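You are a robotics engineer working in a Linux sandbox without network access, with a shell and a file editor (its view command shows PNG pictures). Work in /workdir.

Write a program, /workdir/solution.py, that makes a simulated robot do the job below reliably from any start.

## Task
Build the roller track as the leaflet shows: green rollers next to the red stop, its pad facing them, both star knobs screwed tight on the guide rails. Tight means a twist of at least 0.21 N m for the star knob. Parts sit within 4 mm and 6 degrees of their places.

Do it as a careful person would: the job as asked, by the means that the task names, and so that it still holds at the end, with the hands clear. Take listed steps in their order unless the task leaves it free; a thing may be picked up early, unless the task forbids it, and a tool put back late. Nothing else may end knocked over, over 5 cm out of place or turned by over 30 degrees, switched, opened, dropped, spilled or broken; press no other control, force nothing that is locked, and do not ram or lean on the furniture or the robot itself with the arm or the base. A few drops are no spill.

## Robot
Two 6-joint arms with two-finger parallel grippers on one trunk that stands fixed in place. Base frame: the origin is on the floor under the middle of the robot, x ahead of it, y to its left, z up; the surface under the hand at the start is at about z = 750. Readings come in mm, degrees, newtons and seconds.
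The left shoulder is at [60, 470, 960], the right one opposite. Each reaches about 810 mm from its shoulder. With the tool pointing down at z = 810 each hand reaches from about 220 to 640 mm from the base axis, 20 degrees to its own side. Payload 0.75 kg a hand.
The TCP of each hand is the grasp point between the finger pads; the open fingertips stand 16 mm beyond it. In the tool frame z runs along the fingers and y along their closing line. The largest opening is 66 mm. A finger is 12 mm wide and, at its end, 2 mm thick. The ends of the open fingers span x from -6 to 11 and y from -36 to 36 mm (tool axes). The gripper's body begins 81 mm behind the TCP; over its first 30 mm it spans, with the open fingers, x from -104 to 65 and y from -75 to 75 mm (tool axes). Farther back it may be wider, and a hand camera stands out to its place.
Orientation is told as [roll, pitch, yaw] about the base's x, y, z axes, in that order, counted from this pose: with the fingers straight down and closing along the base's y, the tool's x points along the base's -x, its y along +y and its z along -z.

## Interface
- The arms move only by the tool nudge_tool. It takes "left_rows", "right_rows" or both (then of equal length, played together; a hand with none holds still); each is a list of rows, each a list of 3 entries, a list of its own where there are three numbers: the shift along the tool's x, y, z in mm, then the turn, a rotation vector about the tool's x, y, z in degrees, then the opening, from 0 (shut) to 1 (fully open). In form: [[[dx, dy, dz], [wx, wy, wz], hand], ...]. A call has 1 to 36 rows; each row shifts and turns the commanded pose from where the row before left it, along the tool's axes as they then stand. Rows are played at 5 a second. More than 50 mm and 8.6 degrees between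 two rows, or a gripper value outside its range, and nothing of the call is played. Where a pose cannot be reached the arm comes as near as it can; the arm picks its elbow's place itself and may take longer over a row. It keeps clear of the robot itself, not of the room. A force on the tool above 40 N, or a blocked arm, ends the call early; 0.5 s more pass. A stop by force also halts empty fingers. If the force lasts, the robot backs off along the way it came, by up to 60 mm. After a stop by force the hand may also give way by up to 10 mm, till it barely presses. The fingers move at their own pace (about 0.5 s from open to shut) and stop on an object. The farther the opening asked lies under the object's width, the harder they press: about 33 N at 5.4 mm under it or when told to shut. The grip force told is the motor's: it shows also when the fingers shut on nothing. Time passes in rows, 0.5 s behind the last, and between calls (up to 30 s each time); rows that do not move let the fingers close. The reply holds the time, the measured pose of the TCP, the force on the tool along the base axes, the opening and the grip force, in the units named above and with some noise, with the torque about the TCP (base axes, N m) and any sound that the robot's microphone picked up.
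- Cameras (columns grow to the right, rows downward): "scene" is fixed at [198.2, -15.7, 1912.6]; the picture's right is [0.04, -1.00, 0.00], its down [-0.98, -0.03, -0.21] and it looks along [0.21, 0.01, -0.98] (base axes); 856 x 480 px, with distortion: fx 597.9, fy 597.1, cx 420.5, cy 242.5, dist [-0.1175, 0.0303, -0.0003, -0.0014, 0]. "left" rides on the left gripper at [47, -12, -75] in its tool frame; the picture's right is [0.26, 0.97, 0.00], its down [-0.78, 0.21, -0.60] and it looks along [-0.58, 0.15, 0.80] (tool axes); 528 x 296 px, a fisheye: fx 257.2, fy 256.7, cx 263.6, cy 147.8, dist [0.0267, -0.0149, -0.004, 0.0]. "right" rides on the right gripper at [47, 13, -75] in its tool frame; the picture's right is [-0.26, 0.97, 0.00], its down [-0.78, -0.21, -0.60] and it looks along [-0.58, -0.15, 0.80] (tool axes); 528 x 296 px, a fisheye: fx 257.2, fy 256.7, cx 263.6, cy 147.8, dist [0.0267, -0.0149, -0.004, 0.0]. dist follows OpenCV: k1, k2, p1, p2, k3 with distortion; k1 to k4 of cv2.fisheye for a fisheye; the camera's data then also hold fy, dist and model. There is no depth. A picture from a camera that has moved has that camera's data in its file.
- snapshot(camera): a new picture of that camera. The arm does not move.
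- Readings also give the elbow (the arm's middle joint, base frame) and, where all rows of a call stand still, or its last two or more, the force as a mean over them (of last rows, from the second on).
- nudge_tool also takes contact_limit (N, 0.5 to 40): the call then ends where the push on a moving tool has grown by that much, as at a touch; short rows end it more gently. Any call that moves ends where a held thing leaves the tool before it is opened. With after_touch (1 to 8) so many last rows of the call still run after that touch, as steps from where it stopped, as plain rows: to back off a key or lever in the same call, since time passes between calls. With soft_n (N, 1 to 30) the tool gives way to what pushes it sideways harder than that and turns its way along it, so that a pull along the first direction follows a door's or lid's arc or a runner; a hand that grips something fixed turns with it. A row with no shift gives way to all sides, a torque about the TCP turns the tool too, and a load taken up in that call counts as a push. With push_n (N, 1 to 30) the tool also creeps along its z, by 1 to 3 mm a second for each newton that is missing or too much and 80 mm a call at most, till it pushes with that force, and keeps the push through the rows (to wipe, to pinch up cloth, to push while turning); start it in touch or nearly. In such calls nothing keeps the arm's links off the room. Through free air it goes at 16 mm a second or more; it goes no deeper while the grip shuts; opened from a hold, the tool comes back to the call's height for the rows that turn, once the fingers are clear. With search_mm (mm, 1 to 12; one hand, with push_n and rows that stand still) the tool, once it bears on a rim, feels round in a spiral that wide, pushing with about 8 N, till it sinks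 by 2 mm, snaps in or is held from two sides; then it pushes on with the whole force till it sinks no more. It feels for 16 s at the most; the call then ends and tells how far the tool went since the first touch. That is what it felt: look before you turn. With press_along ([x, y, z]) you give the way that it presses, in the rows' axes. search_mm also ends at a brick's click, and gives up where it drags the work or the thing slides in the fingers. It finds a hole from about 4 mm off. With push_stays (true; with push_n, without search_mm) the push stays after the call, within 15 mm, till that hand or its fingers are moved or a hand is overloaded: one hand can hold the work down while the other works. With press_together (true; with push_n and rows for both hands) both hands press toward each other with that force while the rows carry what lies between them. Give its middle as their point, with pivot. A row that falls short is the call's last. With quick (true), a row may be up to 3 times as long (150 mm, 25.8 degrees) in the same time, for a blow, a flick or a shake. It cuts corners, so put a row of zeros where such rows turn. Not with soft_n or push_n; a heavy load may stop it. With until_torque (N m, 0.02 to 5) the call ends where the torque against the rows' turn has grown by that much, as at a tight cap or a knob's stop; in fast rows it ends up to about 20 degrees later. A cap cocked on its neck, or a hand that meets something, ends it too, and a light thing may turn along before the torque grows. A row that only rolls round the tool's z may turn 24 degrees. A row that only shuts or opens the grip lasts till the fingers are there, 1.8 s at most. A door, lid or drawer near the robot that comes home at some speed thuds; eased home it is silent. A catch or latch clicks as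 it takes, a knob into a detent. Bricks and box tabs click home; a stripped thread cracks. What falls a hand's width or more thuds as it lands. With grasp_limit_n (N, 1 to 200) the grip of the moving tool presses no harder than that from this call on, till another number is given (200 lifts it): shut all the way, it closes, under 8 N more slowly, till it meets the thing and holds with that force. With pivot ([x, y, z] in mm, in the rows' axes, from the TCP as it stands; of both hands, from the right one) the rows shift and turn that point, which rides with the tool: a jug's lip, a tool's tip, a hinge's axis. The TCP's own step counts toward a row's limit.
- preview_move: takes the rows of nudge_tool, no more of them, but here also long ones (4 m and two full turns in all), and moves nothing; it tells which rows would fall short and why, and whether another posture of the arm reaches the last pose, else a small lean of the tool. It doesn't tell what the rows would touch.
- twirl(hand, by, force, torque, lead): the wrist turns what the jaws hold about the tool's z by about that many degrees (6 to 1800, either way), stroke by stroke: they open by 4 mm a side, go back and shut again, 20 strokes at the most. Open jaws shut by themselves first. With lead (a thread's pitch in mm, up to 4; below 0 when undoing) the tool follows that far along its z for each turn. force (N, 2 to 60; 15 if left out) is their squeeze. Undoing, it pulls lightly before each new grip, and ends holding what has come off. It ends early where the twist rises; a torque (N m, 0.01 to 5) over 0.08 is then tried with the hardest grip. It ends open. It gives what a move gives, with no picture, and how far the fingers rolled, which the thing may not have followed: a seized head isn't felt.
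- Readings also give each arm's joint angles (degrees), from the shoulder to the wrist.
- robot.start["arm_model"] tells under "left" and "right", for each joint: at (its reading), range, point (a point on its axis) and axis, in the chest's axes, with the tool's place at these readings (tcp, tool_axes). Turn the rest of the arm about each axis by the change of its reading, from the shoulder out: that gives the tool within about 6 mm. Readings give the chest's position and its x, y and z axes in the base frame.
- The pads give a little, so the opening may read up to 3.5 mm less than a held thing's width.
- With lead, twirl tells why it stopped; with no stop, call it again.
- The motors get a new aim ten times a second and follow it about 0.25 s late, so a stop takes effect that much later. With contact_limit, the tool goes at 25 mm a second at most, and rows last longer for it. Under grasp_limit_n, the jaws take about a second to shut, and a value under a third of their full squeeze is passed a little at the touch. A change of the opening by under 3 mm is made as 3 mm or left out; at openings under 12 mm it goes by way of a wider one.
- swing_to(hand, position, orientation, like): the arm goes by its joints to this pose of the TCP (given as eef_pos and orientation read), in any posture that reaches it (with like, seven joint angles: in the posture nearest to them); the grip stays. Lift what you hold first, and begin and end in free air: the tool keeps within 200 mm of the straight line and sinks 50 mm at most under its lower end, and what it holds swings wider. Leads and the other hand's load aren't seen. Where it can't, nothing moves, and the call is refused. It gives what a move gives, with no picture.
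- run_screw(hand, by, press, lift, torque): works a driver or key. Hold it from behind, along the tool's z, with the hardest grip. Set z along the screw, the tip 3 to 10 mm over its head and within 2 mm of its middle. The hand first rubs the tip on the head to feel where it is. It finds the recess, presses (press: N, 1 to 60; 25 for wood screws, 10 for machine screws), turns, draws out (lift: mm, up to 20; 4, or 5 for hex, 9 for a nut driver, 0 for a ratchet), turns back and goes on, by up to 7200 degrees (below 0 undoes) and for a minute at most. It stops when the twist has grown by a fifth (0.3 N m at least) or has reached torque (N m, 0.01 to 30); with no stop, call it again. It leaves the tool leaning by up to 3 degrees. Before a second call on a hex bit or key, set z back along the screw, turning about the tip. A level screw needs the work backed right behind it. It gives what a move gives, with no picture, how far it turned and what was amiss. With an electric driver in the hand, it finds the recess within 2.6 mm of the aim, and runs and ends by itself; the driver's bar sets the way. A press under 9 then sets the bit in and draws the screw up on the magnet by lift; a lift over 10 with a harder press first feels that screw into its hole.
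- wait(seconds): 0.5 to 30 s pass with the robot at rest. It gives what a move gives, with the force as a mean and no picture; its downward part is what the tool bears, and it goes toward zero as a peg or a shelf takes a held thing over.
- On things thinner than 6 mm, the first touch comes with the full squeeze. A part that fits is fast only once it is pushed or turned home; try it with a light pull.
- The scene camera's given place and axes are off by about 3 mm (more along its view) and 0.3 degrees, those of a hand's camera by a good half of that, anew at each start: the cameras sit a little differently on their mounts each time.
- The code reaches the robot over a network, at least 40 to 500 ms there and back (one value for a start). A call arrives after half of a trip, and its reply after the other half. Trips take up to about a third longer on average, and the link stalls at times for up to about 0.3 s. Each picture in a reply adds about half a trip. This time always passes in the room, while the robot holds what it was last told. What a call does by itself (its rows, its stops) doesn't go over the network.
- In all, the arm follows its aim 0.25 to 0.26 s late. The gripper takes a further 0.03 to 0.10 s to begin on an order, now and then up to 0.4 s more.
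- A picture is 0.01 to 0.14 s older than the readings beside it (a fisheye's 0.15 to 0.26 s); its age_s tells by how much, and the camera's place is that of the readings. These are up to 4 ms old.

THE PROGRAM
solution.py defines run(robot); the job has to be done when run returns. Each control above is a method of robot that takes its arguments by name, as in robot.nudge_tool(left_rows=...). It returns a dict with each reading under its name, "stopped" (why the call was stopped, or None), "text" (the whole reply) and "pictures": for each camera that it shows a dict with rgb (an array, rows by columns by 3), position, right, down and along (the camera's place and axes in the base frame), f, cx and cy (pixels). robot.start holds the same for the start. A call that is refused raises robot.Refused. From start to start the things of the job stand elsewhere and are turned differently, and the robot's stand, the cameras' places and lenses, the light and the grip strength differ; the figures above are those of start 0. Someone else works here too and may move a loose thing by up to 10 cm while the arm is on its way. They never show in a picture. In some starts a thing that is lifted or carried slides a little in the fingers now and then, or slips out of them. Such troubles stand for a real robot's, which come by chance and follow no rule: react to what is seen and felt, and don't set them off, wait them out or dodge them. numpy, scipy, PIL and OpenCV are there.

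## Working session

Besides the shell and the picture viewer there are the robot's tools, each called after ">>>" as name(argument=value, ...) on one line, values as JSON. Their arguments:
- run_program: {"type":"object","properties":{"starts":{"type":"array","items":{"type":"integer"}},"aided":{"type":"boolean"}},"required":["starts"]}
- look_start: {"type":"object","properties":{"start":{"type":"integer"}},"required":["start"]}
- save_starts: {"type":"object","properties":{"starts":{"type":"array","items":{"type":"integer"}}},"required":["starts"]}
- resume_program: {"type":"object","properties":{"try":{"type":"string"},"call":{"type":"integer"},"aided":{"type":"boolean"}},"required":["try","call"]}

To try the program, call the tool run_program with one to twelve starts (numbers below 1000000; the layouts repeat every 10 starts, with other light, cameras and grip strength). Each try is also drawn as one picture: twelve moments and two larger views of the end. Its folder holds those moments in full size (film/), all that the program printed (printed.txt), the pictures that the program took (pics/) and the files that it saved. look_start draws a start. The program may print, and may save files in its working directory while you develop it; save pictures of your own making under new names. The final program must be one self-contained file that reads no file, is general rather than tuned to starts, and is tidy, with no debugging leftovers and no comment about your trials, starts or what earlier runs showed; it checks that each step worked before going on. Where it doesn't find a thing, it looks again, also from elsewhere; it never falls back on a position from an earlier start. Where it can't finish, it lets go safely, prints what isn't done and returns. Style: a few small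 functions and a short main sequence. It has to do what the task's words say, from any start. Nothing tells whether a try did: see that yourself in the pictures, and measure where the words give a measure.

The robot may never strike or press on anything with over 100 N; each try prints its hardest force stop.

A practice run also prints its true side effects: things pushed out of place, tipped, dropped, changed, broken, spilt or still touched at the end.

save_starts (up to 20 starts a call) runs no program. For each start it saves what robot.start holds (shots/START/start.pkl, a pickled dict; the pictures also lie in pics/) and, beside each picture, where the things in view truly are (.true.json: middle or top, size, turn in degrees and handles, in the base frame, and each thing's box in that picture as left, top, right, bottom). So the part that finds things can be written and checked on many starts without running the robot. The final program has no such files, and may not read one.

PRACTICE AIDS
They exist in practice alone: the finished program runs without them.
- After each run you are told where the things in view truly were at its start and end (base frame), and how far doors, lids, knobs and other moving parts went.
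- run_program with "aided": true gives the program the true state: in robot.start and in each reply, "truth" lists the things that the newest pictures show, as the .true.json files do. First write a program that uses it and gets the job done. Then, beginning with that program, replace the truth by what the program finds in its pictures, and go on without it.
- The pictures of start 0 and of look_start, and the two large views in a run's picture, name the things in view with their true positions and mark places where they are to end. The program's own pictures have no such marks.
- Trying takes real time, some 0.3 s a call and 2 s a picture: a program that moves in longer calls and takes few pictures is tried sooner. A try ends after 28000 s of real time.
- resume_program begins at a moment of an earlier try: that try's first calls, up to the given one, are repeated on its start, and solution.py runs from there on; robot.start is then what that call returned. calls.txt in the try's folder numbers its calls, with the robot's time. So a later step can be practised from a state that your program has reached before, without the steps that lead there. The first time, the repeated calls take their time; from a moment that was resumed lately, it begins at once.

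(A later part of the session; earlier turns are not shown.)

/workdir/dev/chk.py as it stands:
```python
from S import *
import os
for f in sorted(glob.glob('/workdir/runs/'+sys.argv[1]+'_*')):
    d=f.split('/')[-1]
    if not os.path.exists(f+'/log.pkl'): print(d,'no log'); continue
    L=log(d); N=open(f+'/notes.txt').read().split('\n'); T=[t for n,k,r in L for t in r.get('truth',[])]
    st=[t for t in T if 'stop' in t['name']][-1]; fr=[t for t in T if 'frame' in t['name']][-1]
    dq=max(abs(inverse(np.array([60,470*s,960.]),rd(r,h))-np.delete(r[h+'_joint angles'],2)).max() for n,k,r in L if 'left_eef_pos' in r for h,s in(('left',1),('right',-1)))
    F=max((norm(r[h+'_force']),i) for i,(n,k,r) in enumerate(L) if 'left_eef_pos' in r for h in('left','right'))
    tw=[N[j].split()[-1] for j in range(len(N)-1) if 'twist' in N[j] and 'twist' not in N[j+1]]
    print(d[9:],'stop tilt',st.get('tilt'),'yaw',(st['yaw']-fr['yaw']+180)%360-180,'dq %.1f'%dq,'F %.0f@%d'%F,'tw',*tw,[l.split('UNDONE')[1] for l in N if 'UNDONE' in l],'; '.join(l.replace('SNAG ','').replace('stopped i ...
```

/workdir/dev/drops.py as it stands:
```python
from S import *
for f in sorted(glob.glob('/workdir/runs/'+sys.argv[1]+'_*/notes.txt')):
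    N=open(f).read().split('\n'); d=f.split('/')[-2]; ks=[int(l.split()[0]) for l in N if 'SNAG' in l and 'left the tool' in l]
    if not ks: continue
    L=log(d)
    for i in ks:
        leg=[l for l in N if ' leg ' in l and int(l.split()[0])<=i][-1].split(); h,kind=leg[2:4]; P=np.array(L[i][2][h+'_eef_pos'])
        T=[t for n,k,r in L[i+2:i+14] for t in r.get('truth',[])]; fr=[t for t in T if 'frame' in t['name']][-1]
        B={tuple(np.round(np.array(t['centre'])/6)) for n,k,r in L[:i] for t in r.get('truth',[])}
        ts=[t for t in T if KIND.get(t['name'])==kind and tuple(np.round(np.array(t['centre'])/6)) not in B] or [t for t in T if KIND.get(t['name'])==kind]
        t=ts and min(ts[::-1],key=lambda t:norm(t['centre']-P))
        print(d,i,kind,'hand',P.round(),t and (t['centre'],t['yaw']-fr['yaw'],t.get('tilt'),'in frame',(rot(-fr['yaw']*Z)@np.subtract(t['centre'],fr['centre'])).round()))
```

>>> run_program(starts=[80,81,82,83,85,86,88,89,92,94,97,104], aided=true)

```text
start 80: the program ran to its end; ended at 1431 s after 682 calls; force stops 0; side effects: none; picture: runs/020_start80/film.png
truly, at the start (base frame, mm): blue track frame middle [425.0, -20.0, 803.0], turned -90.0 degrees; steel roller middle [365.0, 244.0, 777.0], turned -90.0 degrees; steel roller middle [365.0, 374.0, 777.0], turned -90.0 degrees; steel roller middle [525.0, 244.0, 777.0], turned -90.0 degrees; steel roller middle [499.0, 428.0, 777.0], turned 12.0 degrees; green brake roller middle [365.0, 309.0, 777.0], turned -90.0 degrees; green brake roller middle [525.0, 309.0, 777.0], turned -90.0 degrees; red end stop middle [538.0, -445.0, 792.0], turned -60.0 degrees; yellow guide rail middle [445.0, -256.0, 772.0], turned -180.0 degrees; yellow guide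 rail middle [445.0, -322.0, 772.0], turned -180.0 degrees; star knob middle [325.0, -410.0, 775.0], turned 90.0 degrees; star knob middle [331.0, -489.0, 766.0], turned -6.0 degrees; roller track board middle [445.0, -20.0, 762.0], turned -90.0 degrees; leaflet middle [753.0, 27.0, 883.0], turned -90.0 degrees
truly, at the end (base frame, mm): blue track frame middle [413.0, -23.0, 803.0], turned -90.0 degrees; steel roller middle [414.0, -29.0, 805.0], turned -90.0 degrees; steel roller middle [414.0, 75.0, 805.0], turned 89.0 degrees; steel roller middle [415.0, 23.0, 805.0], turned -90.0 degrees; steel roller middle [415.0, 127.0, 805.0], turned 90.0 degrees; green brake roller middle [412.0, -132.0, 805.0], turned 90.0 degrees; green brake roller middle [414.0, -81.0, 805.0], turned -90.0 degrees; red end stop middle [413.0, -175.0, 822.0], turned -90.0 degrees; yellow guide rail middle [333.0, -22.0, 822.0], turned -91.0 degrees; yellow guide rail middle [494.0, -23.0, 822.0], turned -90.0 degrees; star knob middle [493.0, 7.0, 845.0], turned -101.0 degrees; star knob middle [333.0, 8.0, 845.0], turned 139.0 degrees
truly, parts that move: middle left locker door turns from 0 (shut) to 100 (open) degrees: 0 at the start, 0 to 0 on the way, 0 at the end; bottom left locker door turns from 0 (shut) to 100 (open) degrees: 0 at the start, 0 to 0 on the way, 0 at the end

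start 81: the program ran to its end; ended at 1226 s after 618 calls; force stops 0; side effects: none; picture: runs/020_start81/film.png
truly, at the start (base frame, mm): blue track frame middle [521.0, 4.0, 803.0], turned 81.0 degrees; steel roller middle [465.0, 244.0, 777.0], turned -90.0 degrees; steel roller middle [471.0, 571.0, 765.0], turned -114.0 degrees; steel roller middle [625.0, 244.0, 777.0], turned -90.0 degrees; steel roller middle [549.0, 491.0, 765.0], turned -53.0 degrees; green brake roller middle [465.0, 309.0, 777.0], turned -90.0 degrees; green brake roller middle [625.0, 309.0, 777.0], turned -90.0 degrees; red end stop middle [627.0, -478.0, 780.0], turned -95.0 degrees; yellow guide rail middle [545.0, -256.0, 772.0], turned -180.0 degrees; yellow guide rail middle [545.0, -322.0, 772.0], turned -180.0 degrees; star knob middle [460.0, -373.0, 775.0], turned 1.0 degrees; star knob middle [485.0, -446.0, 775.0], turned 0.0 degrees; roller track board middle [545.0, -20.0, 762.0], turned -90.0 degrees
truly, at the end (base frame, mm): blue track frame middle [504.0, 2.0, 803.0], turned 80.0 degrees; steel roller middle [479.0, -146.0, 805.0], turned 80.0 degrees; steel roller middle [506.0, 8.0, 805.0], turned 80.0 degrees; steel roller middle [488.0, -95.0, 805.0], turned 80.0 degrees; steel roller middle [497.0, -43.0, 805.0], turned 80.0 degrees; green brake roller middle [515.0, 59.0, 805.0], turned -100.0 degrees; green brake roller middle [524.0, 110.0, 805.0], turned -100.0 degrees; red end stop middle [530.0, 152.0, 822.0], turned 80.0 degrees; yellow guide rail middle [426.0, 16.0, 822.0], turned 80.0 degrees; yellow guide rail middle [583.0, -11.0, 822.0], turned 80.0 degrees; star knob middle [577.0, -41.0, 845.0], turned 131.0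 degrees; star knob middle [420.0, -14.0, 845.0], turned 23.0 degrees

start 82: the program ran to its end; ended at 1401 s after 594 calls; force stops 0; side effects: none; picture: runs/020_start82/film.png
truly, at the start (base frame, mm): blue track frame middle [442.0, 42.0, 803.0], turned -55.0 degrees; steel roller middle [365.0, 294.0, 777.0], turned -90.0 degrees; steel roller middle [368.0, 483.0, 776.0], turned 150.0 degrees; steel roller middle [525.0, 294.0, 777.0], turned -90.0 degrees; steel roller middle [525.0, 424.0, 777.0], turned -90.0 degrees; green brake roller middle [365.0, 359.0, 777.0], turned -90.0 degrees; green brake roller middle [525.0, 359.0, 777.0], turned -90.0 degrees; red end stop middle [526.0, -477.0, 766.0], turned 90.0 degrees; yellow guide rail middle [445.0, -206.0, 772.0], turned -180.0 degrees; yellow guide rail middle [445.0, -272.0, 772.0], turned -180.0 degrees; star knob middle [321.0, -472.0, 763.0], turned 51.0 degrees; star knob middle [374.0, -325.0, 775.0], turned 147.0 degrees; roller track board middle [445.0, 30.0, 762.0], turned -90.0 degrees
truly, at the end (base frame, mm): blue track frame middle [442.0, 42.0, 803.0], turned -55.0 degrees; steel roller middle [444.0, 37.0, 805.0], turned -55.0 degrees; steel roller middle [355.0, 164.0, 805.0], turned 125.0 degrees; steel roller middle [414.0, 79.0, 805.0], turned 125.0 degrees; steel roller middle [384.0, 122.0, 805.0], turned -55.0 degrees; green brake roller middle [504.0, -49.0, 805.0], turned -55.0 degrees; green brake roller middle [473.0, -6.0, 805.0], turned -55.0 degrees; red end stop middle [530.0, -81.0, 822.0], turned -55.0 degrees; yellow guide rail middle [377.0, -3.0, 822.0], turned -55.0 degrees; yellow guide rail middle [507.0, 88.0, 822.0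], turned -55.0 degrees; star knob middle [359.0, 21.0, 845.0], turned 114.0 degrees; star knob middle [490.0, 113.0, 845.0], turned -124.0 degrees
truly, parts that move: bottom left locker door turns from 0 (shut) to 100 (open) degrees: 0 at the start, 0 to 0 on the way, 0 at the end; middle left locker door turns from 0 (shut) to 100 (open) degrees: 0 at the start, 0 to 0 on the way, 0 at the end

start 83: the program ran to its end; ended at 1194 s after 546 calls; force stops 0; side effects: none; picture: runs/020_start83/film.png
truly, at the start (base frame, mm): blue track frame middle [561.0, 34.0, 803.0], turned 79.0 degrees; steel roller middle [465.0, 294.0, 777.0], turned -90.0 degrees; steel roller middle [504.0, 478.0, 777.0], turned -89.0 degrees; steel roller middle [625.0, 295.0, 777.0], turned -90.0 degrees; steel roller middle [693.0, 469.0, 777.0], turned 3.0 degrees; green brake roller middle [465.0, 359.0, 777.0], turned -90.0 degrees; green brake roller middle [625.0, 360.0, 777.0], turned -90.0 degrees; red end stop middle [700.0, -321.0, 792.0], turned -89.0 degrees; yellow guide rail middle [545.0, -206.0, 772.0], turned -180.0 degrees; yellow guide rail middle [545.0, -272.0, 772.0], turned -180.0 degrees; star knob middle [432.0, -392.0, 775.0], turned 126.0 degrees; star knob middle [493.0, -330.0, 775.0], turned 3.0 degrees; roller track board middle [545.0, 30.0, 762.0], turned -90.0 degrees
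truly, at the end (base frame, mm): blue track frame middle [543.0, 36.0, 803.0], turned 79.0 degrees; steel roller middle [512.0, -111.0, 805.0], turned -101.0 degrees; steel roller middle [535.0, -9.0, 805.0], turned -101.0 degrees; steel roller middle [525.0, -60.0, 805.0], turned 79.0 degrees; steel roller middle [545.0, 42.0, 805.0], turned 79.0 degrees; green brake roller middle [556.0, 92.0, 805.0], turned -101.0 degrees; green brake roller middle [564.0, 144.0, 805.0], turned -101.0 degrees; red end stop middle [572.0, 185.0, 822.0], turned 79.0 degrees; yellow guide rail middle [465.0, 53.0, 822.0], turned 78.0 degrees; yellow guide rail middle [621.0, 20.0, 822.0], turned 79.0 degrees; star knob middle [458.0, 23.0, 845.0], turned 10.0 degrees; star knob middle [615.0, -9.0, 845.0], turned -95.0 degrees

start 85: the program ran to its end; ended at 1033 s after 486 calls; force stops 0; side effects: none; picture: runs/020_start85/film.png
truly, at the start (base frame, mm): blue track frame middle [425.0, -20.0, 803.0], turned -90.0 degrees; steel roller middle [291.0, 149.0, 777.0], turned -1.0 degrees; steel roller middle [365.0, 374.0, 777.0], turned -90.0 degrees; steel roller middle [525.0, 244.0, 777.0], turned -90.0 degrees; steel roller middle [525.0, 374.0, 777.0], turned -90.0 degrees; green brake roller middle [365.0, 309.0, 777.0], turned -90.0 degrees; green brake roller middle [525.0, 309.0, 777.0], turned -90.0 degrees; red end stop middle [605.0, -397.0, 792.0], turned 66.0 degrees; yellow guide rail middle [445.0, -256.0, 772.0], turned -180.0 degrees; yellow guide rail middle [445.0, -322.0, 772.0], turned -180.0 degrees; star knob middle [318.0, -444.0, 775.0], turned 165.0 degrees; star knob middle [393.0, -383.0, 775.0], turned 24.0 degrees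; roller track board middle [445.0, -20.0, 762.0], turned -90.0 degrees
truly, at the end (base frame, mm): blue track frame middle [409.0, -21.0, 803.0], turned -90.0 degrees; steel roller middle [411.0, -28.0, 805.0], turned 90.0 degrees; steel roller middle [410.0, 77.0, 805.0], turned 90.0 degrees; steel roller middle [411.0, 25.0, 805.0], turned -90.0 degrees; steel roller middle [410.0, 129.0, 805.0], turned -90.0 degrees; green brake roller middle [411.0, -131.0, 805.0], turned 90.0 degrees; green brake roller middle [411.0, -79.0, 805.0], turned -90.0 degrees; red end stop middle [412.0, -173.0, 822.0], turned -90.0 degrees; yellow guide rail middle [330.0, -21.0, 822.0], turned -90.0 degrees; yellow guide rail middle [490.0, -20.0, 822.0], turned -90.0 degrees; star knob middle [329.0, 8.0, 845.0], turned 70.0 degrees; star knob middle [489.0, 9.0, 845.0], turned -98.0 degrees

start 86: the program ran to its end; ended at 1069 s after 453 calls; force stops 0; side effects: none; picture: runs/020_start86/film.png
truly, at the start (base frame, mm): blue track frame middle [425.0, 30.0, 803.0], turned -90.0 degrees; steel roller middle [365.0, 294.0, 777.0], turned -90.0 degrees; steel roller middle [373.0, 564.0, 765.0], turned 97.0 degrees; steel roller middle [525.0, 295.0, 777.0], turned -90.0 degrees; steel roller middle [525.0, 425.0, 777.0], turned -90.0 degrees; green brake roller middle [365.0, 359.0, 777.0], turned -90.0 degrees; green brake roller middle [525.0, 360.0, 777.0], turned -90.0 degrees; red end stop middle [596.0, -413.0, 792.0], turned -172.0 degrees; yellow guide rail middle [445.0, -206.0, 772.0], turned -180.0 degrees; yellow guide rail middle [445.0, -272.0, 772.0], turned -180.0 degrees; star knob middle [305.0, -401.0, 775.0], turned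 -161.0 degrees; star knob middle [399.0, -321.0, 775.0], turned -83.0 degrees; roller track board middle [445.0, 30.0, 762.0], turned -90.0 degrees
truly, at the end (base frame, mm): blue track frame middle [406.0, 28.0, 803.0], turned -90.0 degrees; steel roller middle [405.0, 22.0, 805.0], turned -90.0 degrees; steel roller middle [409.0, 178.0, 805.0], turned 90.0 degrees; steel roller middle [408.0, 74.0, 805.0], turned -90.0 degrees; steel roller middle [406.0, 126.0, 805.0], turned -90.0 degrees; green brake roller middle [407.0, -82.0, 805.0], turned 89.0 degrees; green brake roller middle [406.0, -30.0, 805.0], turned -90.0 degrees; red end stop middle [405.0, -124.0, 822.0], turned -90.0 degrees; yellow guide rail middle [327.0, 28.0, 822.0], turned -90.0 degrees; yellow guide rail middle [486.0, 27.0, 822.0], turned -91.0 degrees; star knob middle [327.0, 58.0, 845.0], turned 141.0 degrees; star knob middle [487.0, 57.0, 845.0], turned 138.0 degrees

start 88: the program ran to its end; ended at 1172 s after 624 calls; force stops 0; side effects: none; picture: runs/020_start88/film.png
truly, at the start (base frame, mm): blue track frame middle [487.0, 64.0, 803.0], turned 87.0 degrees; steel roller middle [365.0, 294.0, 777.0], turned -90.0 degrees; steel roller middle [405.0, 587.0, 765.0], turned -125.0 degrees; steel roller middle [525.0, 295.0, 777.0], turned -90.0 degrees; steel roller middle [575.0, 585.0, 765.0], turned -125.0 degrees; green brake roller middle [365.0, 359.0, 777.0], turned -90.0 degrees; green brake roller middle [525.0, 360.0, 777.0], turned -90.0 degrees; red end stop middle [461.0, -436.0, 780.0], turned -81.0 degrees; yellow guide rail middle [445.0, -206.0, 772.0], turned -180.0 degrees; yellow guide rail middle [445.0, -272.0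, 772.0], turned -180.0 degrees; star knob middle [357.0, -491.0, 763.0], turned 107.0 degrees; star knob middle [379.0, -344.0, 775.0], turned -126.0 degrees; roller track board middle [445.0, 30.0, 762.0], turned -90.0 degrees
truly, at the end (base frame, mm): blue track frame middle [470.0, 62.0, 803.0], turned 87.0 degrees; steel roller middle [463.0, -87.0, 805.0], turned 87.0 degrees; steel roller middle [469.0, 16.0, 805.0], turned 87.0 degrees; steel roller middle [466.0, -36.0, 805.0], turned -93.0 degrees; steel roller middle [472.0, 68.0, 805.0], turned -93.0 degrees; green brake roller middle [474.0, 120.0, 805.0], turned 87.0 degrees; green brake roller middle [475.0, 172.0, 805.0], turned -93.0 degrees; red end stop middle [476.0, 215.0, 822.0], turned 87.0 degrees; yellow guide rail middle [391.0, 67.0, 822.0], turned 87.0 degrees; yellow guide rail middle [550.0, 57.0, 822.0], turned 87.0 degrees; star knob middle [388.0, 37.0, 845.0], turned 31.0 degrees; star knob middle [548.0, 28.0, 845.0], turned 31.0 degrees
truly, parts that move: middle left locker door turns from 0 (shut) to 100 (open) degrees: 0 at the start, 0 to 0 on the way, 0 at the end; bottom left locker door turns from 0 (shut) to 100 (open) degrees: 0 at the start, 0 to 0 on the way, 0 at the end

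start 89: the program ran to its end; ended at 1065 s after 522 calls; force stops 0; side effects: none; picture: runs/020_start89/film.png
truly, at the start (base frame, mm): blue track frame middle [404.0, -24.0, 803.0], turned 80.0 degrees; steel roller middle [365.0, 244.0, 777.0], turned -90.0 degrees; steel roller middle [326.0, 512.0, 765.0], turned -91.0 degrees; steel roller middle [525.0, 244.0, 777.0], turned -90.0 degrees; steel roller middle [595.0, 441.0, 775.0], turned 9.0 degrees; green brake roller middle [365.0, 309.0, 777.0], turned -90.0 degrees; green brake roller middle [520.0, 344.0, 777.0], turned 3.0 degrees; red end stop middle [527.0, -456.0, 792.0], turned -56.0 degrees; yellow guide rail middle [445.0, -256.0, 772.0], turned -180.0 degrees; yellow guide rail middle [445.0, -322.0, 772.0], turned -180.0 degrees; star knob middle [288.0, -467.0, 775.0], turned 64.0 degrees; star knob middle [409.0, -479.0, 763.0], turned -53.0 degrees; roller track board middle [445.0, -20.0, 762.0], turned -90.0 degrees
truly, at the end (base frame, mm): blue track frame middle [381.0, -30.0, 803.0], turned 79.0 degrees; steel roller middle [351.0, -176.0, 805.0], turned 79.0 degrees; steel roller middle [384.0, -24.0, 805.0], turned 79.0 degrees; steel roller middle [363.0, -126.0, 805.0], turned -101.0 degrees; steel roller middle [374.0, -75.0, 805.0], turned 79.0 degrees; green brake roller middle [394.0, 27.0, 805.0], turned 79.0 degrees; green brake roller middle [404.0, 78.0, 805.0], turned 79.0 degrees; red end stop middle [411.0, 120.0, 822.0], turned 79.0 degrees; yellow guide rail middle [460.0, -45.0, 822.0], turned 79.0 degrees; yellow guide rail middle [303.0, -13.0, 822.0], turned 78.0 degrees; star knob middle [454.0, -75.0, 845.0], turned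 -157.0 degrees; star knob middle [297.0, -43.0, 845.0], turned -117.0 degrees
truly, parts that move: middle left locker door turns from 0 (shut) to 100 (open) degrees: 0 at the start, 0 to 0 on the way, 0 at the end

start 92: the program ran to its end; ended at 1187 s after 574 calls; force stops 0; side effects: none; picture: runs/020_start92/film.png
truly, at the start (base frame, mm): blue track frame middle [442.0, 42.0, 803.0], turned -55.0 degrees; steel roller middle [365.0, 294.0, 777.0], turned -90.0 degrees; steel roller middle [368.0, 483.0, 776.0], turned 150.0 degrees; steel roller middle [525.0, 295.0, 777.0], turned -90.0 degrees; steel roller middle [525.0, 425.0, 777.0], turned -90.0 degrees; green brake roller middle [365.0, 359.0, 777.0], turned -90.0 degrees; green brake roller middle [525.0, 360.0, 777.0], turned -90.0 degrees; red end stop middle [526.0, -476.0, 766.0], turned 90.0 degrees; yellow guide rail middle [445.0, -206.0, 772.0], turned -180.0 degrees; yellow guide rail middle [445.0, -272.0, 772.0], turned -180.0 degrees; star knob middle [321.0, -472.0, 763.0], turned 51.0 degrees; star knob middle [374.0, -325.0, 775.0], turned 147.0 degrees; roller track board middle [445.0, 30.0, 762.0], turned -90.0 degrees
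truly, at the end (base frame, mm): blue track frame middle [442.0, 42.0, 803.0], turned -55.0 degrees; steel roller middle [445.0, 38.0, 805.0], turned -55.0 degrees; steel roller middle [355.0, 165.0, 805.0], turned 125.0 degrees; steel roller middle [416.0, 80.0, 805.0], turned 125.0 degrees; steel roller middle [385.0, 122.0, 805.0], turned -55.0 degrees; green brake roller middle [474.0, -6.0, 805.0], turned -55.0 degrees; green brake roller middle [506.0, -47.0, 805.0], turned 125.0 degrees; red end stop middle [528.0, -83.0, 822.0], turned -55.0 degrees; yellow guide rail middle [377.0, -4.0, 822.0], turned -55.0 degrees; yellow guide rail middle [507.0, 89.0, 822.0], turned -55.0 degrees; star knob middle [359.0, 21.0, 845.0], turned -49.0 degrees; star knob middle [490.0, 113.0, 845.0], turned 66.0 degrees
truly, parts that move: bottom left locker door turns from 0 (shut) to 100 (open) degrees: 0 at the start, 0 to 0 on the way, 0 at the end; middle left locker door turns from 0 (shut) to 100 (open) degrees: 0 at the start, 0 to 0 on the way, 0 at the end

start 94: the program ran to its end; ended at 1114 s after 576 calls; force stops 0; side effects: none; picture: runs/020_start94/film.png
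truly, at the start (base frame, mm): blue track frame middle [474.0, -40.0, 803.0], turned -89.0 degrees; steel roller middle [365.0, 244.0, 777.0], turned -90.0 degrees; steel roller middle [466.0, 523.0, 765.0], turned 59.0 degrees; steel roller middle [525.0, 245.0, 777.0], turned -90.0 degrees; steel roller middle [569.0, 561.0, 765.0], turned -73.0 degrees; green brake roller middle [365.0, 309.0, 777.0], turned -90.0 degrees; green brake roller middle [525.0, 310.0, 777.0], turned -90.0 degrees; red end stop middle [562.0, -515.0, 760.0], turned 98.0 degrees; yellow guide rail middle [445.0, -256.0, 772.0], turned -180.0 degrees; yellow guide rail middle [445.0, -322.0, 772.0], turned -180.0 degrees; star knob middle [275.0, -362.0, 775.0], turned 2.0 degrees; star knob middle [366.0, -432.0, 775.0], turned -128.0 degrees; roller track board middle [445.0, -20.0, 762.0], turned -90.0 degrees
truly, at the end (base frame, mm): blue track frame middle [458.0, -44.0, 803.0], turned -90.0 degrees; steel roller middle [459.0, -50.0, 805.0], turned 90.0 degrees; steel roller middle [458.0, 54.0, 805.0], turned -90.0 degrees; steel roller middle [459.0, 2.0, 805.0], turned -89.0 degrees; steel roller middle [455.0, 106.0, 805.0], turned -90.0 degrees; green brake roller middle [460.0, -154.0, 805.0], turned -90.0 degrees; green brake roller middle [460.0, -102.0, 805.0], turned 90.0 degrees; red end stop middle [459.0, -197.0, 822.0], turned -90.0 degrees; yellow guide rail middle [537.0, -43.0, 822.0], turned -89.0 degrees; yellow guide rail middle [378.0, -45.0, 822.0], turned -89.0 degrees; star knob middle [537.0, -14.0, 845.0], turned 98.0 degrees; star knob middle [377.0, -15.0, 845.0], turned 157.0 degrees
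truly, parts that move: middle left locker door turns from 0 (shut) to 100 (open) degrees: 0 at the start, 0 to 0 on the way, 0 at the end; bottom left locker door turns from 0 (shut) to 100 (open) degrees: 0 at the start, 0 to 0 on the way, 0 at the end

start 97: the program ran to its end; ended at 1095 s after 572 calls; force stops 0; side effects: none; picture: runs/020_start97/film.png
truly, at the start (base frame, mm): blue track frame middle [425.0, -20.0, 803.0], turned -90.0 degrees; steel roller middle [365.0, 244.0, 777.0], turned -90.0 degrees; steel roller middle [365.0, 374.0, 777.0], turned -90.0 degrees; steel roller middle [596.0, 159.0, 777.0], turned 173.0 degrees; steel roller middle [525.0, 374.0, 777.0], turned -90.0 degrees; green brake roller middle [365.0, 309.0, 777.0], turned -90.0 degrees; green brake roller middle [525.0, 309.0, 777.0], turned -90.0 degrees; red end stop middle [515.0, -401.0, 792.0], turned -90.0 degrees; yellow guide rail middle [445.0, -256.0, 772.0], turned -180.0 degrees; yellow guide rail middle [445.0, -322.0, 772.0], turned -180.0 degrees; star knob middle [268.0, -465.0, 775.0], turned 146.0 degrees; star knob middle [335.0, -392.0, 775.0], turned 92.0 degrees; roller track board middle [445.0, -20.0, 762.0], turned -90.0 degrees
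truly, at the end (base frame, mm): blue track frame middle [407.0, -25.0, 803.0], turned -91.0 degrees; steel roller middle [409.0, 21.0, 805.0], turned 90.0 degrees; steel roller middle [407.0, 73.0, 805.0], turned 89.0 degrees; steel roller middle [407.0, -31.0, 805.0], turned -91.0 degrees; steel roller middle [408.0, 125.0, 805.0], turned -91.0 degrees; green brake roller middle [406.0, -135.0, 805.0], turned 89.0 degrees; green brake roller middle [407.0, -83.0, 805.0], turned -91.0 degrees; red end stop middle [404.0, -178.0, 822.0], turned -91.0 degrees; yellow guide rail middle [327.0, -25.0, 822.0], turned -91.0 degrees; yellow guide rail middle [487.0, -26.0, 822.0], turned -90.0 degrees; star knob middle [487.0, 4.0, 845.0], turned -85.0 degrees; star knob middle [327.0, 6.0, 845.0], turned 33.0 degrees

start 104: the program ran to its end; ended at 1246 s after 610 calls; force stops 0; side effects: none; picture: runs/020_start104/film.png
truly, at the start (base frame, mm): blue track frame middle [474.0, -40.0, 803.0], turned -89.0 degrees; steel roller middle [365.0, 244.0, 777.0], turned -90.0 degrees; steel roller middle [466.0, 523.0, 765.0], turned 59.0 degrees; steel roller middle [525.0, 245.0, 777.0], turned -90.0 degrees; steel roller middle [569.0, 561.0, 765.0], turned -73.0 degrees; green brake roller middle [365.0, 309.0, 777.0], turned -90.0 degrees; green brake roller middle [525.0, 310.0, 777.0], turned -90.0 degrees; red end stop middle [562.0, -515.0, 760.0], turned 98.0 degrees; yellow guide rail middle [445.0, -256.0, 772.0], turned -180.0 degrees; yellow guide rail middle [445.0, -322.0, 772.0], turned -180.0 degrees; star knob middle [275.0, -362.0, 775.0], turned 2.0 degrees; star knob middle [366.0, -432.0, 775.0], turned -128.0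 degrees; roller track board middle [445.0, -20.0, 762.0], turned -90.0 degrees
truly, at the end (base frame, mm): blue track frame middle [456.0, -46.0, 803.0], turned -90.0 degrees; steel roller middle [457.0, -51.0, 805.0], turned 90.0 degrees; steel roller middle [456.0, 52.0, 805.0], turned -90.0 degrees; steel roller middle [457.0, 1.0, 805.0], turned -90.0 degrees; steel roller middle [453.0, 105.0, 805.0], turned -90.0 degrees; green brake roller middle [458.0, -155.0, 805.0], turned -90.0 degrees; green brake roller middle [455.0, -104.0, 805.0], turned 90.0 degrees; red end stop middle [459.0, -197.0, 822.0], turned -89.0 degrees; yellow guide rail middle [535.0, -46.0, 822.0], turned -90.0 degrees; yellow guide rail middle [376.0, -47.0, 822.0], turned -90.0 degrees; star knob middle [535.0, -15.0, 845.0], turned 98.0 degrees; star knob middle [375.0, -16.0, 845.0], turned -168.0 degrees
truly, parts that move: bottom left locker door turns from 0 (shut) to 100 (open) degrees: 0 at the start, 0 to 0 on the way, 0 at the end; middle left locker door turns from 0 (shut) to 100 (open) degrees: 0 at the start, 0 to 0 on the way, 0 at the end
```

```bash
cd /workdir/dev; python3 chk.py 020; python3 drops.py '020*' | tail -40
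```

```text
104 stop tilt 0 yaw 1.0 dq 303.2 F 27@597 tw 0.37 0.46 [' []'] 226 stop; 251 the end stop is the other way up; 370 r 4 (right hand): the held thing left the tool; 
80 stop tilt 0 yaw 0.0 dq 295.5 F 32@191 tw 0.42 0.49 [' []'] 132 is not plainly in its place; 224 knob; 251 r 6 (right hand): the held thing left the tool; ; 467 knob; 483 knob; 499 knob; 515 knob; 527 knob; 539 knob; 551 knob
81 stop tilt 0 yaw 0.0 dq 296.9 F 34@292 tw 0.49 0.40 [' []'] 
82 stop tilt 0 yaw 0.0 dq 330.5 F 29@133 tw 0.36 0.42 [' []'] 308 knob; 438 knob; 482 knob
83 stop tilt 0 yaw 0.0 dq 320.9 F 35@184 tw 0.36 0.63 [' []'] 
85 stop tilt 0 yaw 0.0 dq 293.5 F 29@173 tw 0.38 0.20 0.47 [' []'] 
86 stop tilt 0 yaw 0.0 dq 303.8 F 28@440 tw 0.40 0.37 [' []'] 
88 stop tilt 0 yaw 0.0 dq 304.7 F 34@196 tw 0.39 0.41 [' []'] 494 knob
89 stop tilt 0 yaw 0.0 dq 294.9 F 29@49 tw 0.46 0.42 [' []'] 
92 stop tilt 0 yaw 0.0 dq 330.6 F 24@145 tw 0.45 0.37 [' []'] 150 is not plainly in its place; 425 knob; 469 knob
94 stop tilt 0 yaw 0.0 dq 296.6 F 26@51 tw 0.36 0.40 [' []'] 
97 stop tilt 0 yaw 0.0 dq 269.3 F 34@147 tw 0.39 0.36 [' []'] 245 knob; 417 knob
020_start104 370 rail hand [ 391. -460.  807.] ([375.0, -459.0, 772.0], 269.0, 0, 'in frame', array([279., -29., -31.]))
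020_start80 251 knob hand [ 343. -487.  910.] ([314.0, -500.0, 763.0], 140.0, 180, 'in frame', array([ 480., -111.,  -40.]))
```

```bash
cd /workdir; wc -l src/*; cat src/l_job.py; cat dev/chk.py; cat dev/final
```

```text
   85 src/a_geometry.py
   68 src/b_shapes.py
   75 src/c_parts.py
  206 src/d_vision.py
   43 src/e_kinematics.py
  209 src/f_arm.py
   66 src/g_room.py
   72 src/h_search.py
  325 src/i_bench.py
  126 src/j_routes.py
  311 src/k_handling.py
  146 src/l_job.py
 1732 total
# ---------------------------------------------------------------- the job

NAMES = {"steel": "steel roller", "green": "green roller", "stop": "end stop", "rail": "guide rail", "knob": "star knob",
         "board": "board"}


def steps(bench):
    """The leaflet's steps, as the kind of each part and its seat on the frame."""
    def base(seat):
        return (bench.frame.T @ seat)[:3, 3]

    rollers = [pose((x, 0, 42.5), rot(90 * Z)) for x in NOTCHES]
    sides = sorted((pose(y * Y) for y in (RAIL_Y, -RAIL_Y)), key=lambda side: base(side)[0])
    return ([("steel", seat) for seat in sorted(rollers[:4], key=lambda seat: base(seat)[1])]
            + [("green", seat) for seat in sorted(rollers[4:], key=lambda seat: base(seat)[1])]
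            + [("stop", pose((STOP_SLOT, 0, 61), rot(90 * Z)))]
            + [("rail", side @ pose((WALL_TOP + 10) * Z)) for side in sides]
            + [("knob", side @ pose((STUD_X, 0, WALL_TOP + 33))) for side in sides[::-1]])


def occupant(bench, seat):
    return next((part for part, T in bench.fitted.items() if norm((T - seat)[:3, 3]) < 2), None)


def undone(bench):
    return [(kind, seat) for kind, seat in steps(bench) if not occupant(bench, seat)]


def choose(bench, kind, seat):
    """The part to use for a seat, and its route there."""
    options = [(np.inf, None, [])]
    for regrips in (False, True):
        for part in bench.loose():
            if part.kind == kind:
                effort, legs = Routes(bench, part, regrips).best([bench.frame.T @ seat], from_above=kind == "knob")
                options.append((effort + abs(part.T[1, 3]) / 60, part, legs))
        effort, part, legs = min(options, key=lambda option: option[0])
        note("choose", kind, effort, len(legs))
        if effort < 22:
            break
    return part, legs


def set_aside(bench, part):
    """Lays a part on a free spot of the board."""
    for regrips, rests in itertools.product((False, True), (1, 4)):
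        routes = Routes(bench, part, regrips)
        legs = routes.best(free_spots(bench, part, routes.room, rests))[1]
        if legs:
            return carry(bench, part, legs, bench.board)
    raise Snag("there is no place to lay a part aside")


def advance(bench):
    """Makes the next move of the job; where a seat is out of reach, toward drawing the board near."""
    kind, seat = undone(bench)[0]
    if kind not in ("rail", "knob") or np.isfinite(screwing(bench, bench.frame.T)):
        place = moved(seat, THREAD * Z) if kind == "knob" else seat
        if occupant(bench, place):
            return tighten(bench, occupant(bench, place), seat)
        part, legs = choose(bench, kind, place)
        if legs:
            return carry(bench, part, legs, bench.frame)
        if bench.missing(kind) or bench.setbacks % 2 == 0:
            raise Lost(*(part for part in bench.loose() + bench.leads[::-1] if part.kind == kind))
    station = handy_station(bench)
    for part in in_the_way(bench, station):
        return set_aside(bench, part)
    slide_board(bench, station)


def untidy(bench):
    """What is still to be put back."""
    return bench.held() + [bench.board] * int(norm(bench.board.T - bench.home) > 35)


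def tidy_up(bench):
    for part in bench.held():
        return set_aside(bench, part)
    slide_board(bench, moved(bench.home, -12 * X))


def recover(bench, snag):
    """Looks how things stand now, and frees the hands."""
    suspects = [thing for thing in snag.args if isinstance(thing, Thing)]
    spot = (suspects or [max(bench.arms, key=lambda arm: norm(arm.q[1:] - FOLDED[1:]))])[0].T[:3, 3]
    for arm in bench.arms:
        arm.play(arm.still(3))
        slipped = arm.part and abs(arm.opening - arm.grasp.width) > 5
        suspects += [arm.part] if slipped else []
        if slipped or arm.grip < WIDE_OPEN and arm.part in (None, arm.other.part):
            let_go(arm)
    for part in set(suspects) & set(bench.parts) - set(bench.held()):
        bench.forget(part)
    bench.review(spot)
    for arm in bench.arms:
        if arm.part:
            arm.grasp = arm.grasp._replace(tool=inv(arm.load.T))
            set_aside(bench, arm.part)


def work_off(bench, left, move):
    """Repeats a move until nothing is left to do, looking afresh after each snag; gives up when it stops gaining."""
    snag, least, idle = None, np.inf, 0
    while (snag or left(bench)) and idle < 24:
        idle += 1
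        if len(left(bench)) < least:
            least, idle, bench.setbacks = len(left(bench)), 0, 0
        try:
            if snag:
                recover(bench, snag)
            else:
                mark(bench)
                move(bench)
            snag = None
        except (Snag, bench.robot.Refused) as new:
            note("SNAG", new.args and getattr(new.args[0], "kind", new.args[0]))
            snag = new
            bench.setbacks += 1


def surveyed(bench):
    for attempt in range(4):
        bench.setbacks = attempt
        with contextlib.suppress(Snag, bench.robot.Refused):
            bench.survey()
            return True
    return False


def run(robot):
    bench = Bench(robot)
    if not surveyed(bench):
        print("Not done: the whole job, since the board or the frame was not found")
        return
    work_off(bench, undone, advance)
    work_off(bench, untidy, tidy_up)
    for arm in bench.arms:
        with contextlib.suppress(Snag, robot.Refused):
            bench.park(arm)
    for kind, _ in undone(bench):
        print("Not done:", NAMES[kind])
    for thing in untidy(bench):
        print("Not put back:", NAMES[thing.kind])


from S import *
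import os
for f in sorted(glob.glob('/workdir/runs/'+sys.argv[1]+'_*')):
    d=f.split('/')[-1]
    if not os.path.exists(f+'/log.pkl'): print(d,'no log'); continue
    L=log(d); N=open(f+'/notes.txt').read().split('\n'); T=[t for n,k,r in L for t in r.get('truth',[])]
    st=[t for t in T if 'stop' in t['name']][-1]; fr=[t for t in T if 'frame' in t['name']][-1]
    dq=max(abs(inverse(np.array([60,470*s,960.]),rd(r,h))-np.delete(r[h+'_joint angles'],2)).max() for n,k,r in L if 'left_eef_pos' in r for h,s in(('left',1),('right',-1)))
    F=max((norm(r[h+'_force']),i) for i,(n,k,r) in enumerate(L) if 'left_eef_pos' in r for h in('left','right'))
    tw=[N[j].split()[-1] for j in range(len(N)-1) if 'twist' in N[j] and 'twist' not in N[j+1]]
    print(d[9:],'stop tilt',st.get('tilt'),'yaw',(st['yaw']-fr['yaw']+180)%360-180,'dq %.1f'%dq,'F %.0f@%d'%F,'tw',*tw,[l.split('UNDONE')[1] for l in N if 'UNDONE' in l],'; '.join(l.replace('SNAG ','').replace('stopped in row','r').replace('the part ','')[:52] for l in N if 'SNAG' in l or 'Error' in l)[:420],flush=True)
#!/bin/bash
cd /workdir; cat src/[a-y]_*.py | grep -vE '^\s*(note|shot|mark)\(|^\s*before = arm.T$' | python3 -c "import sys; sys.stdout.write(sys.stdin.read().rstrip()+'\n')" > solution.py; python3 -c "import ast;ast.parse(open('/workdir/solution.py').read())"; wc solution.py
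```

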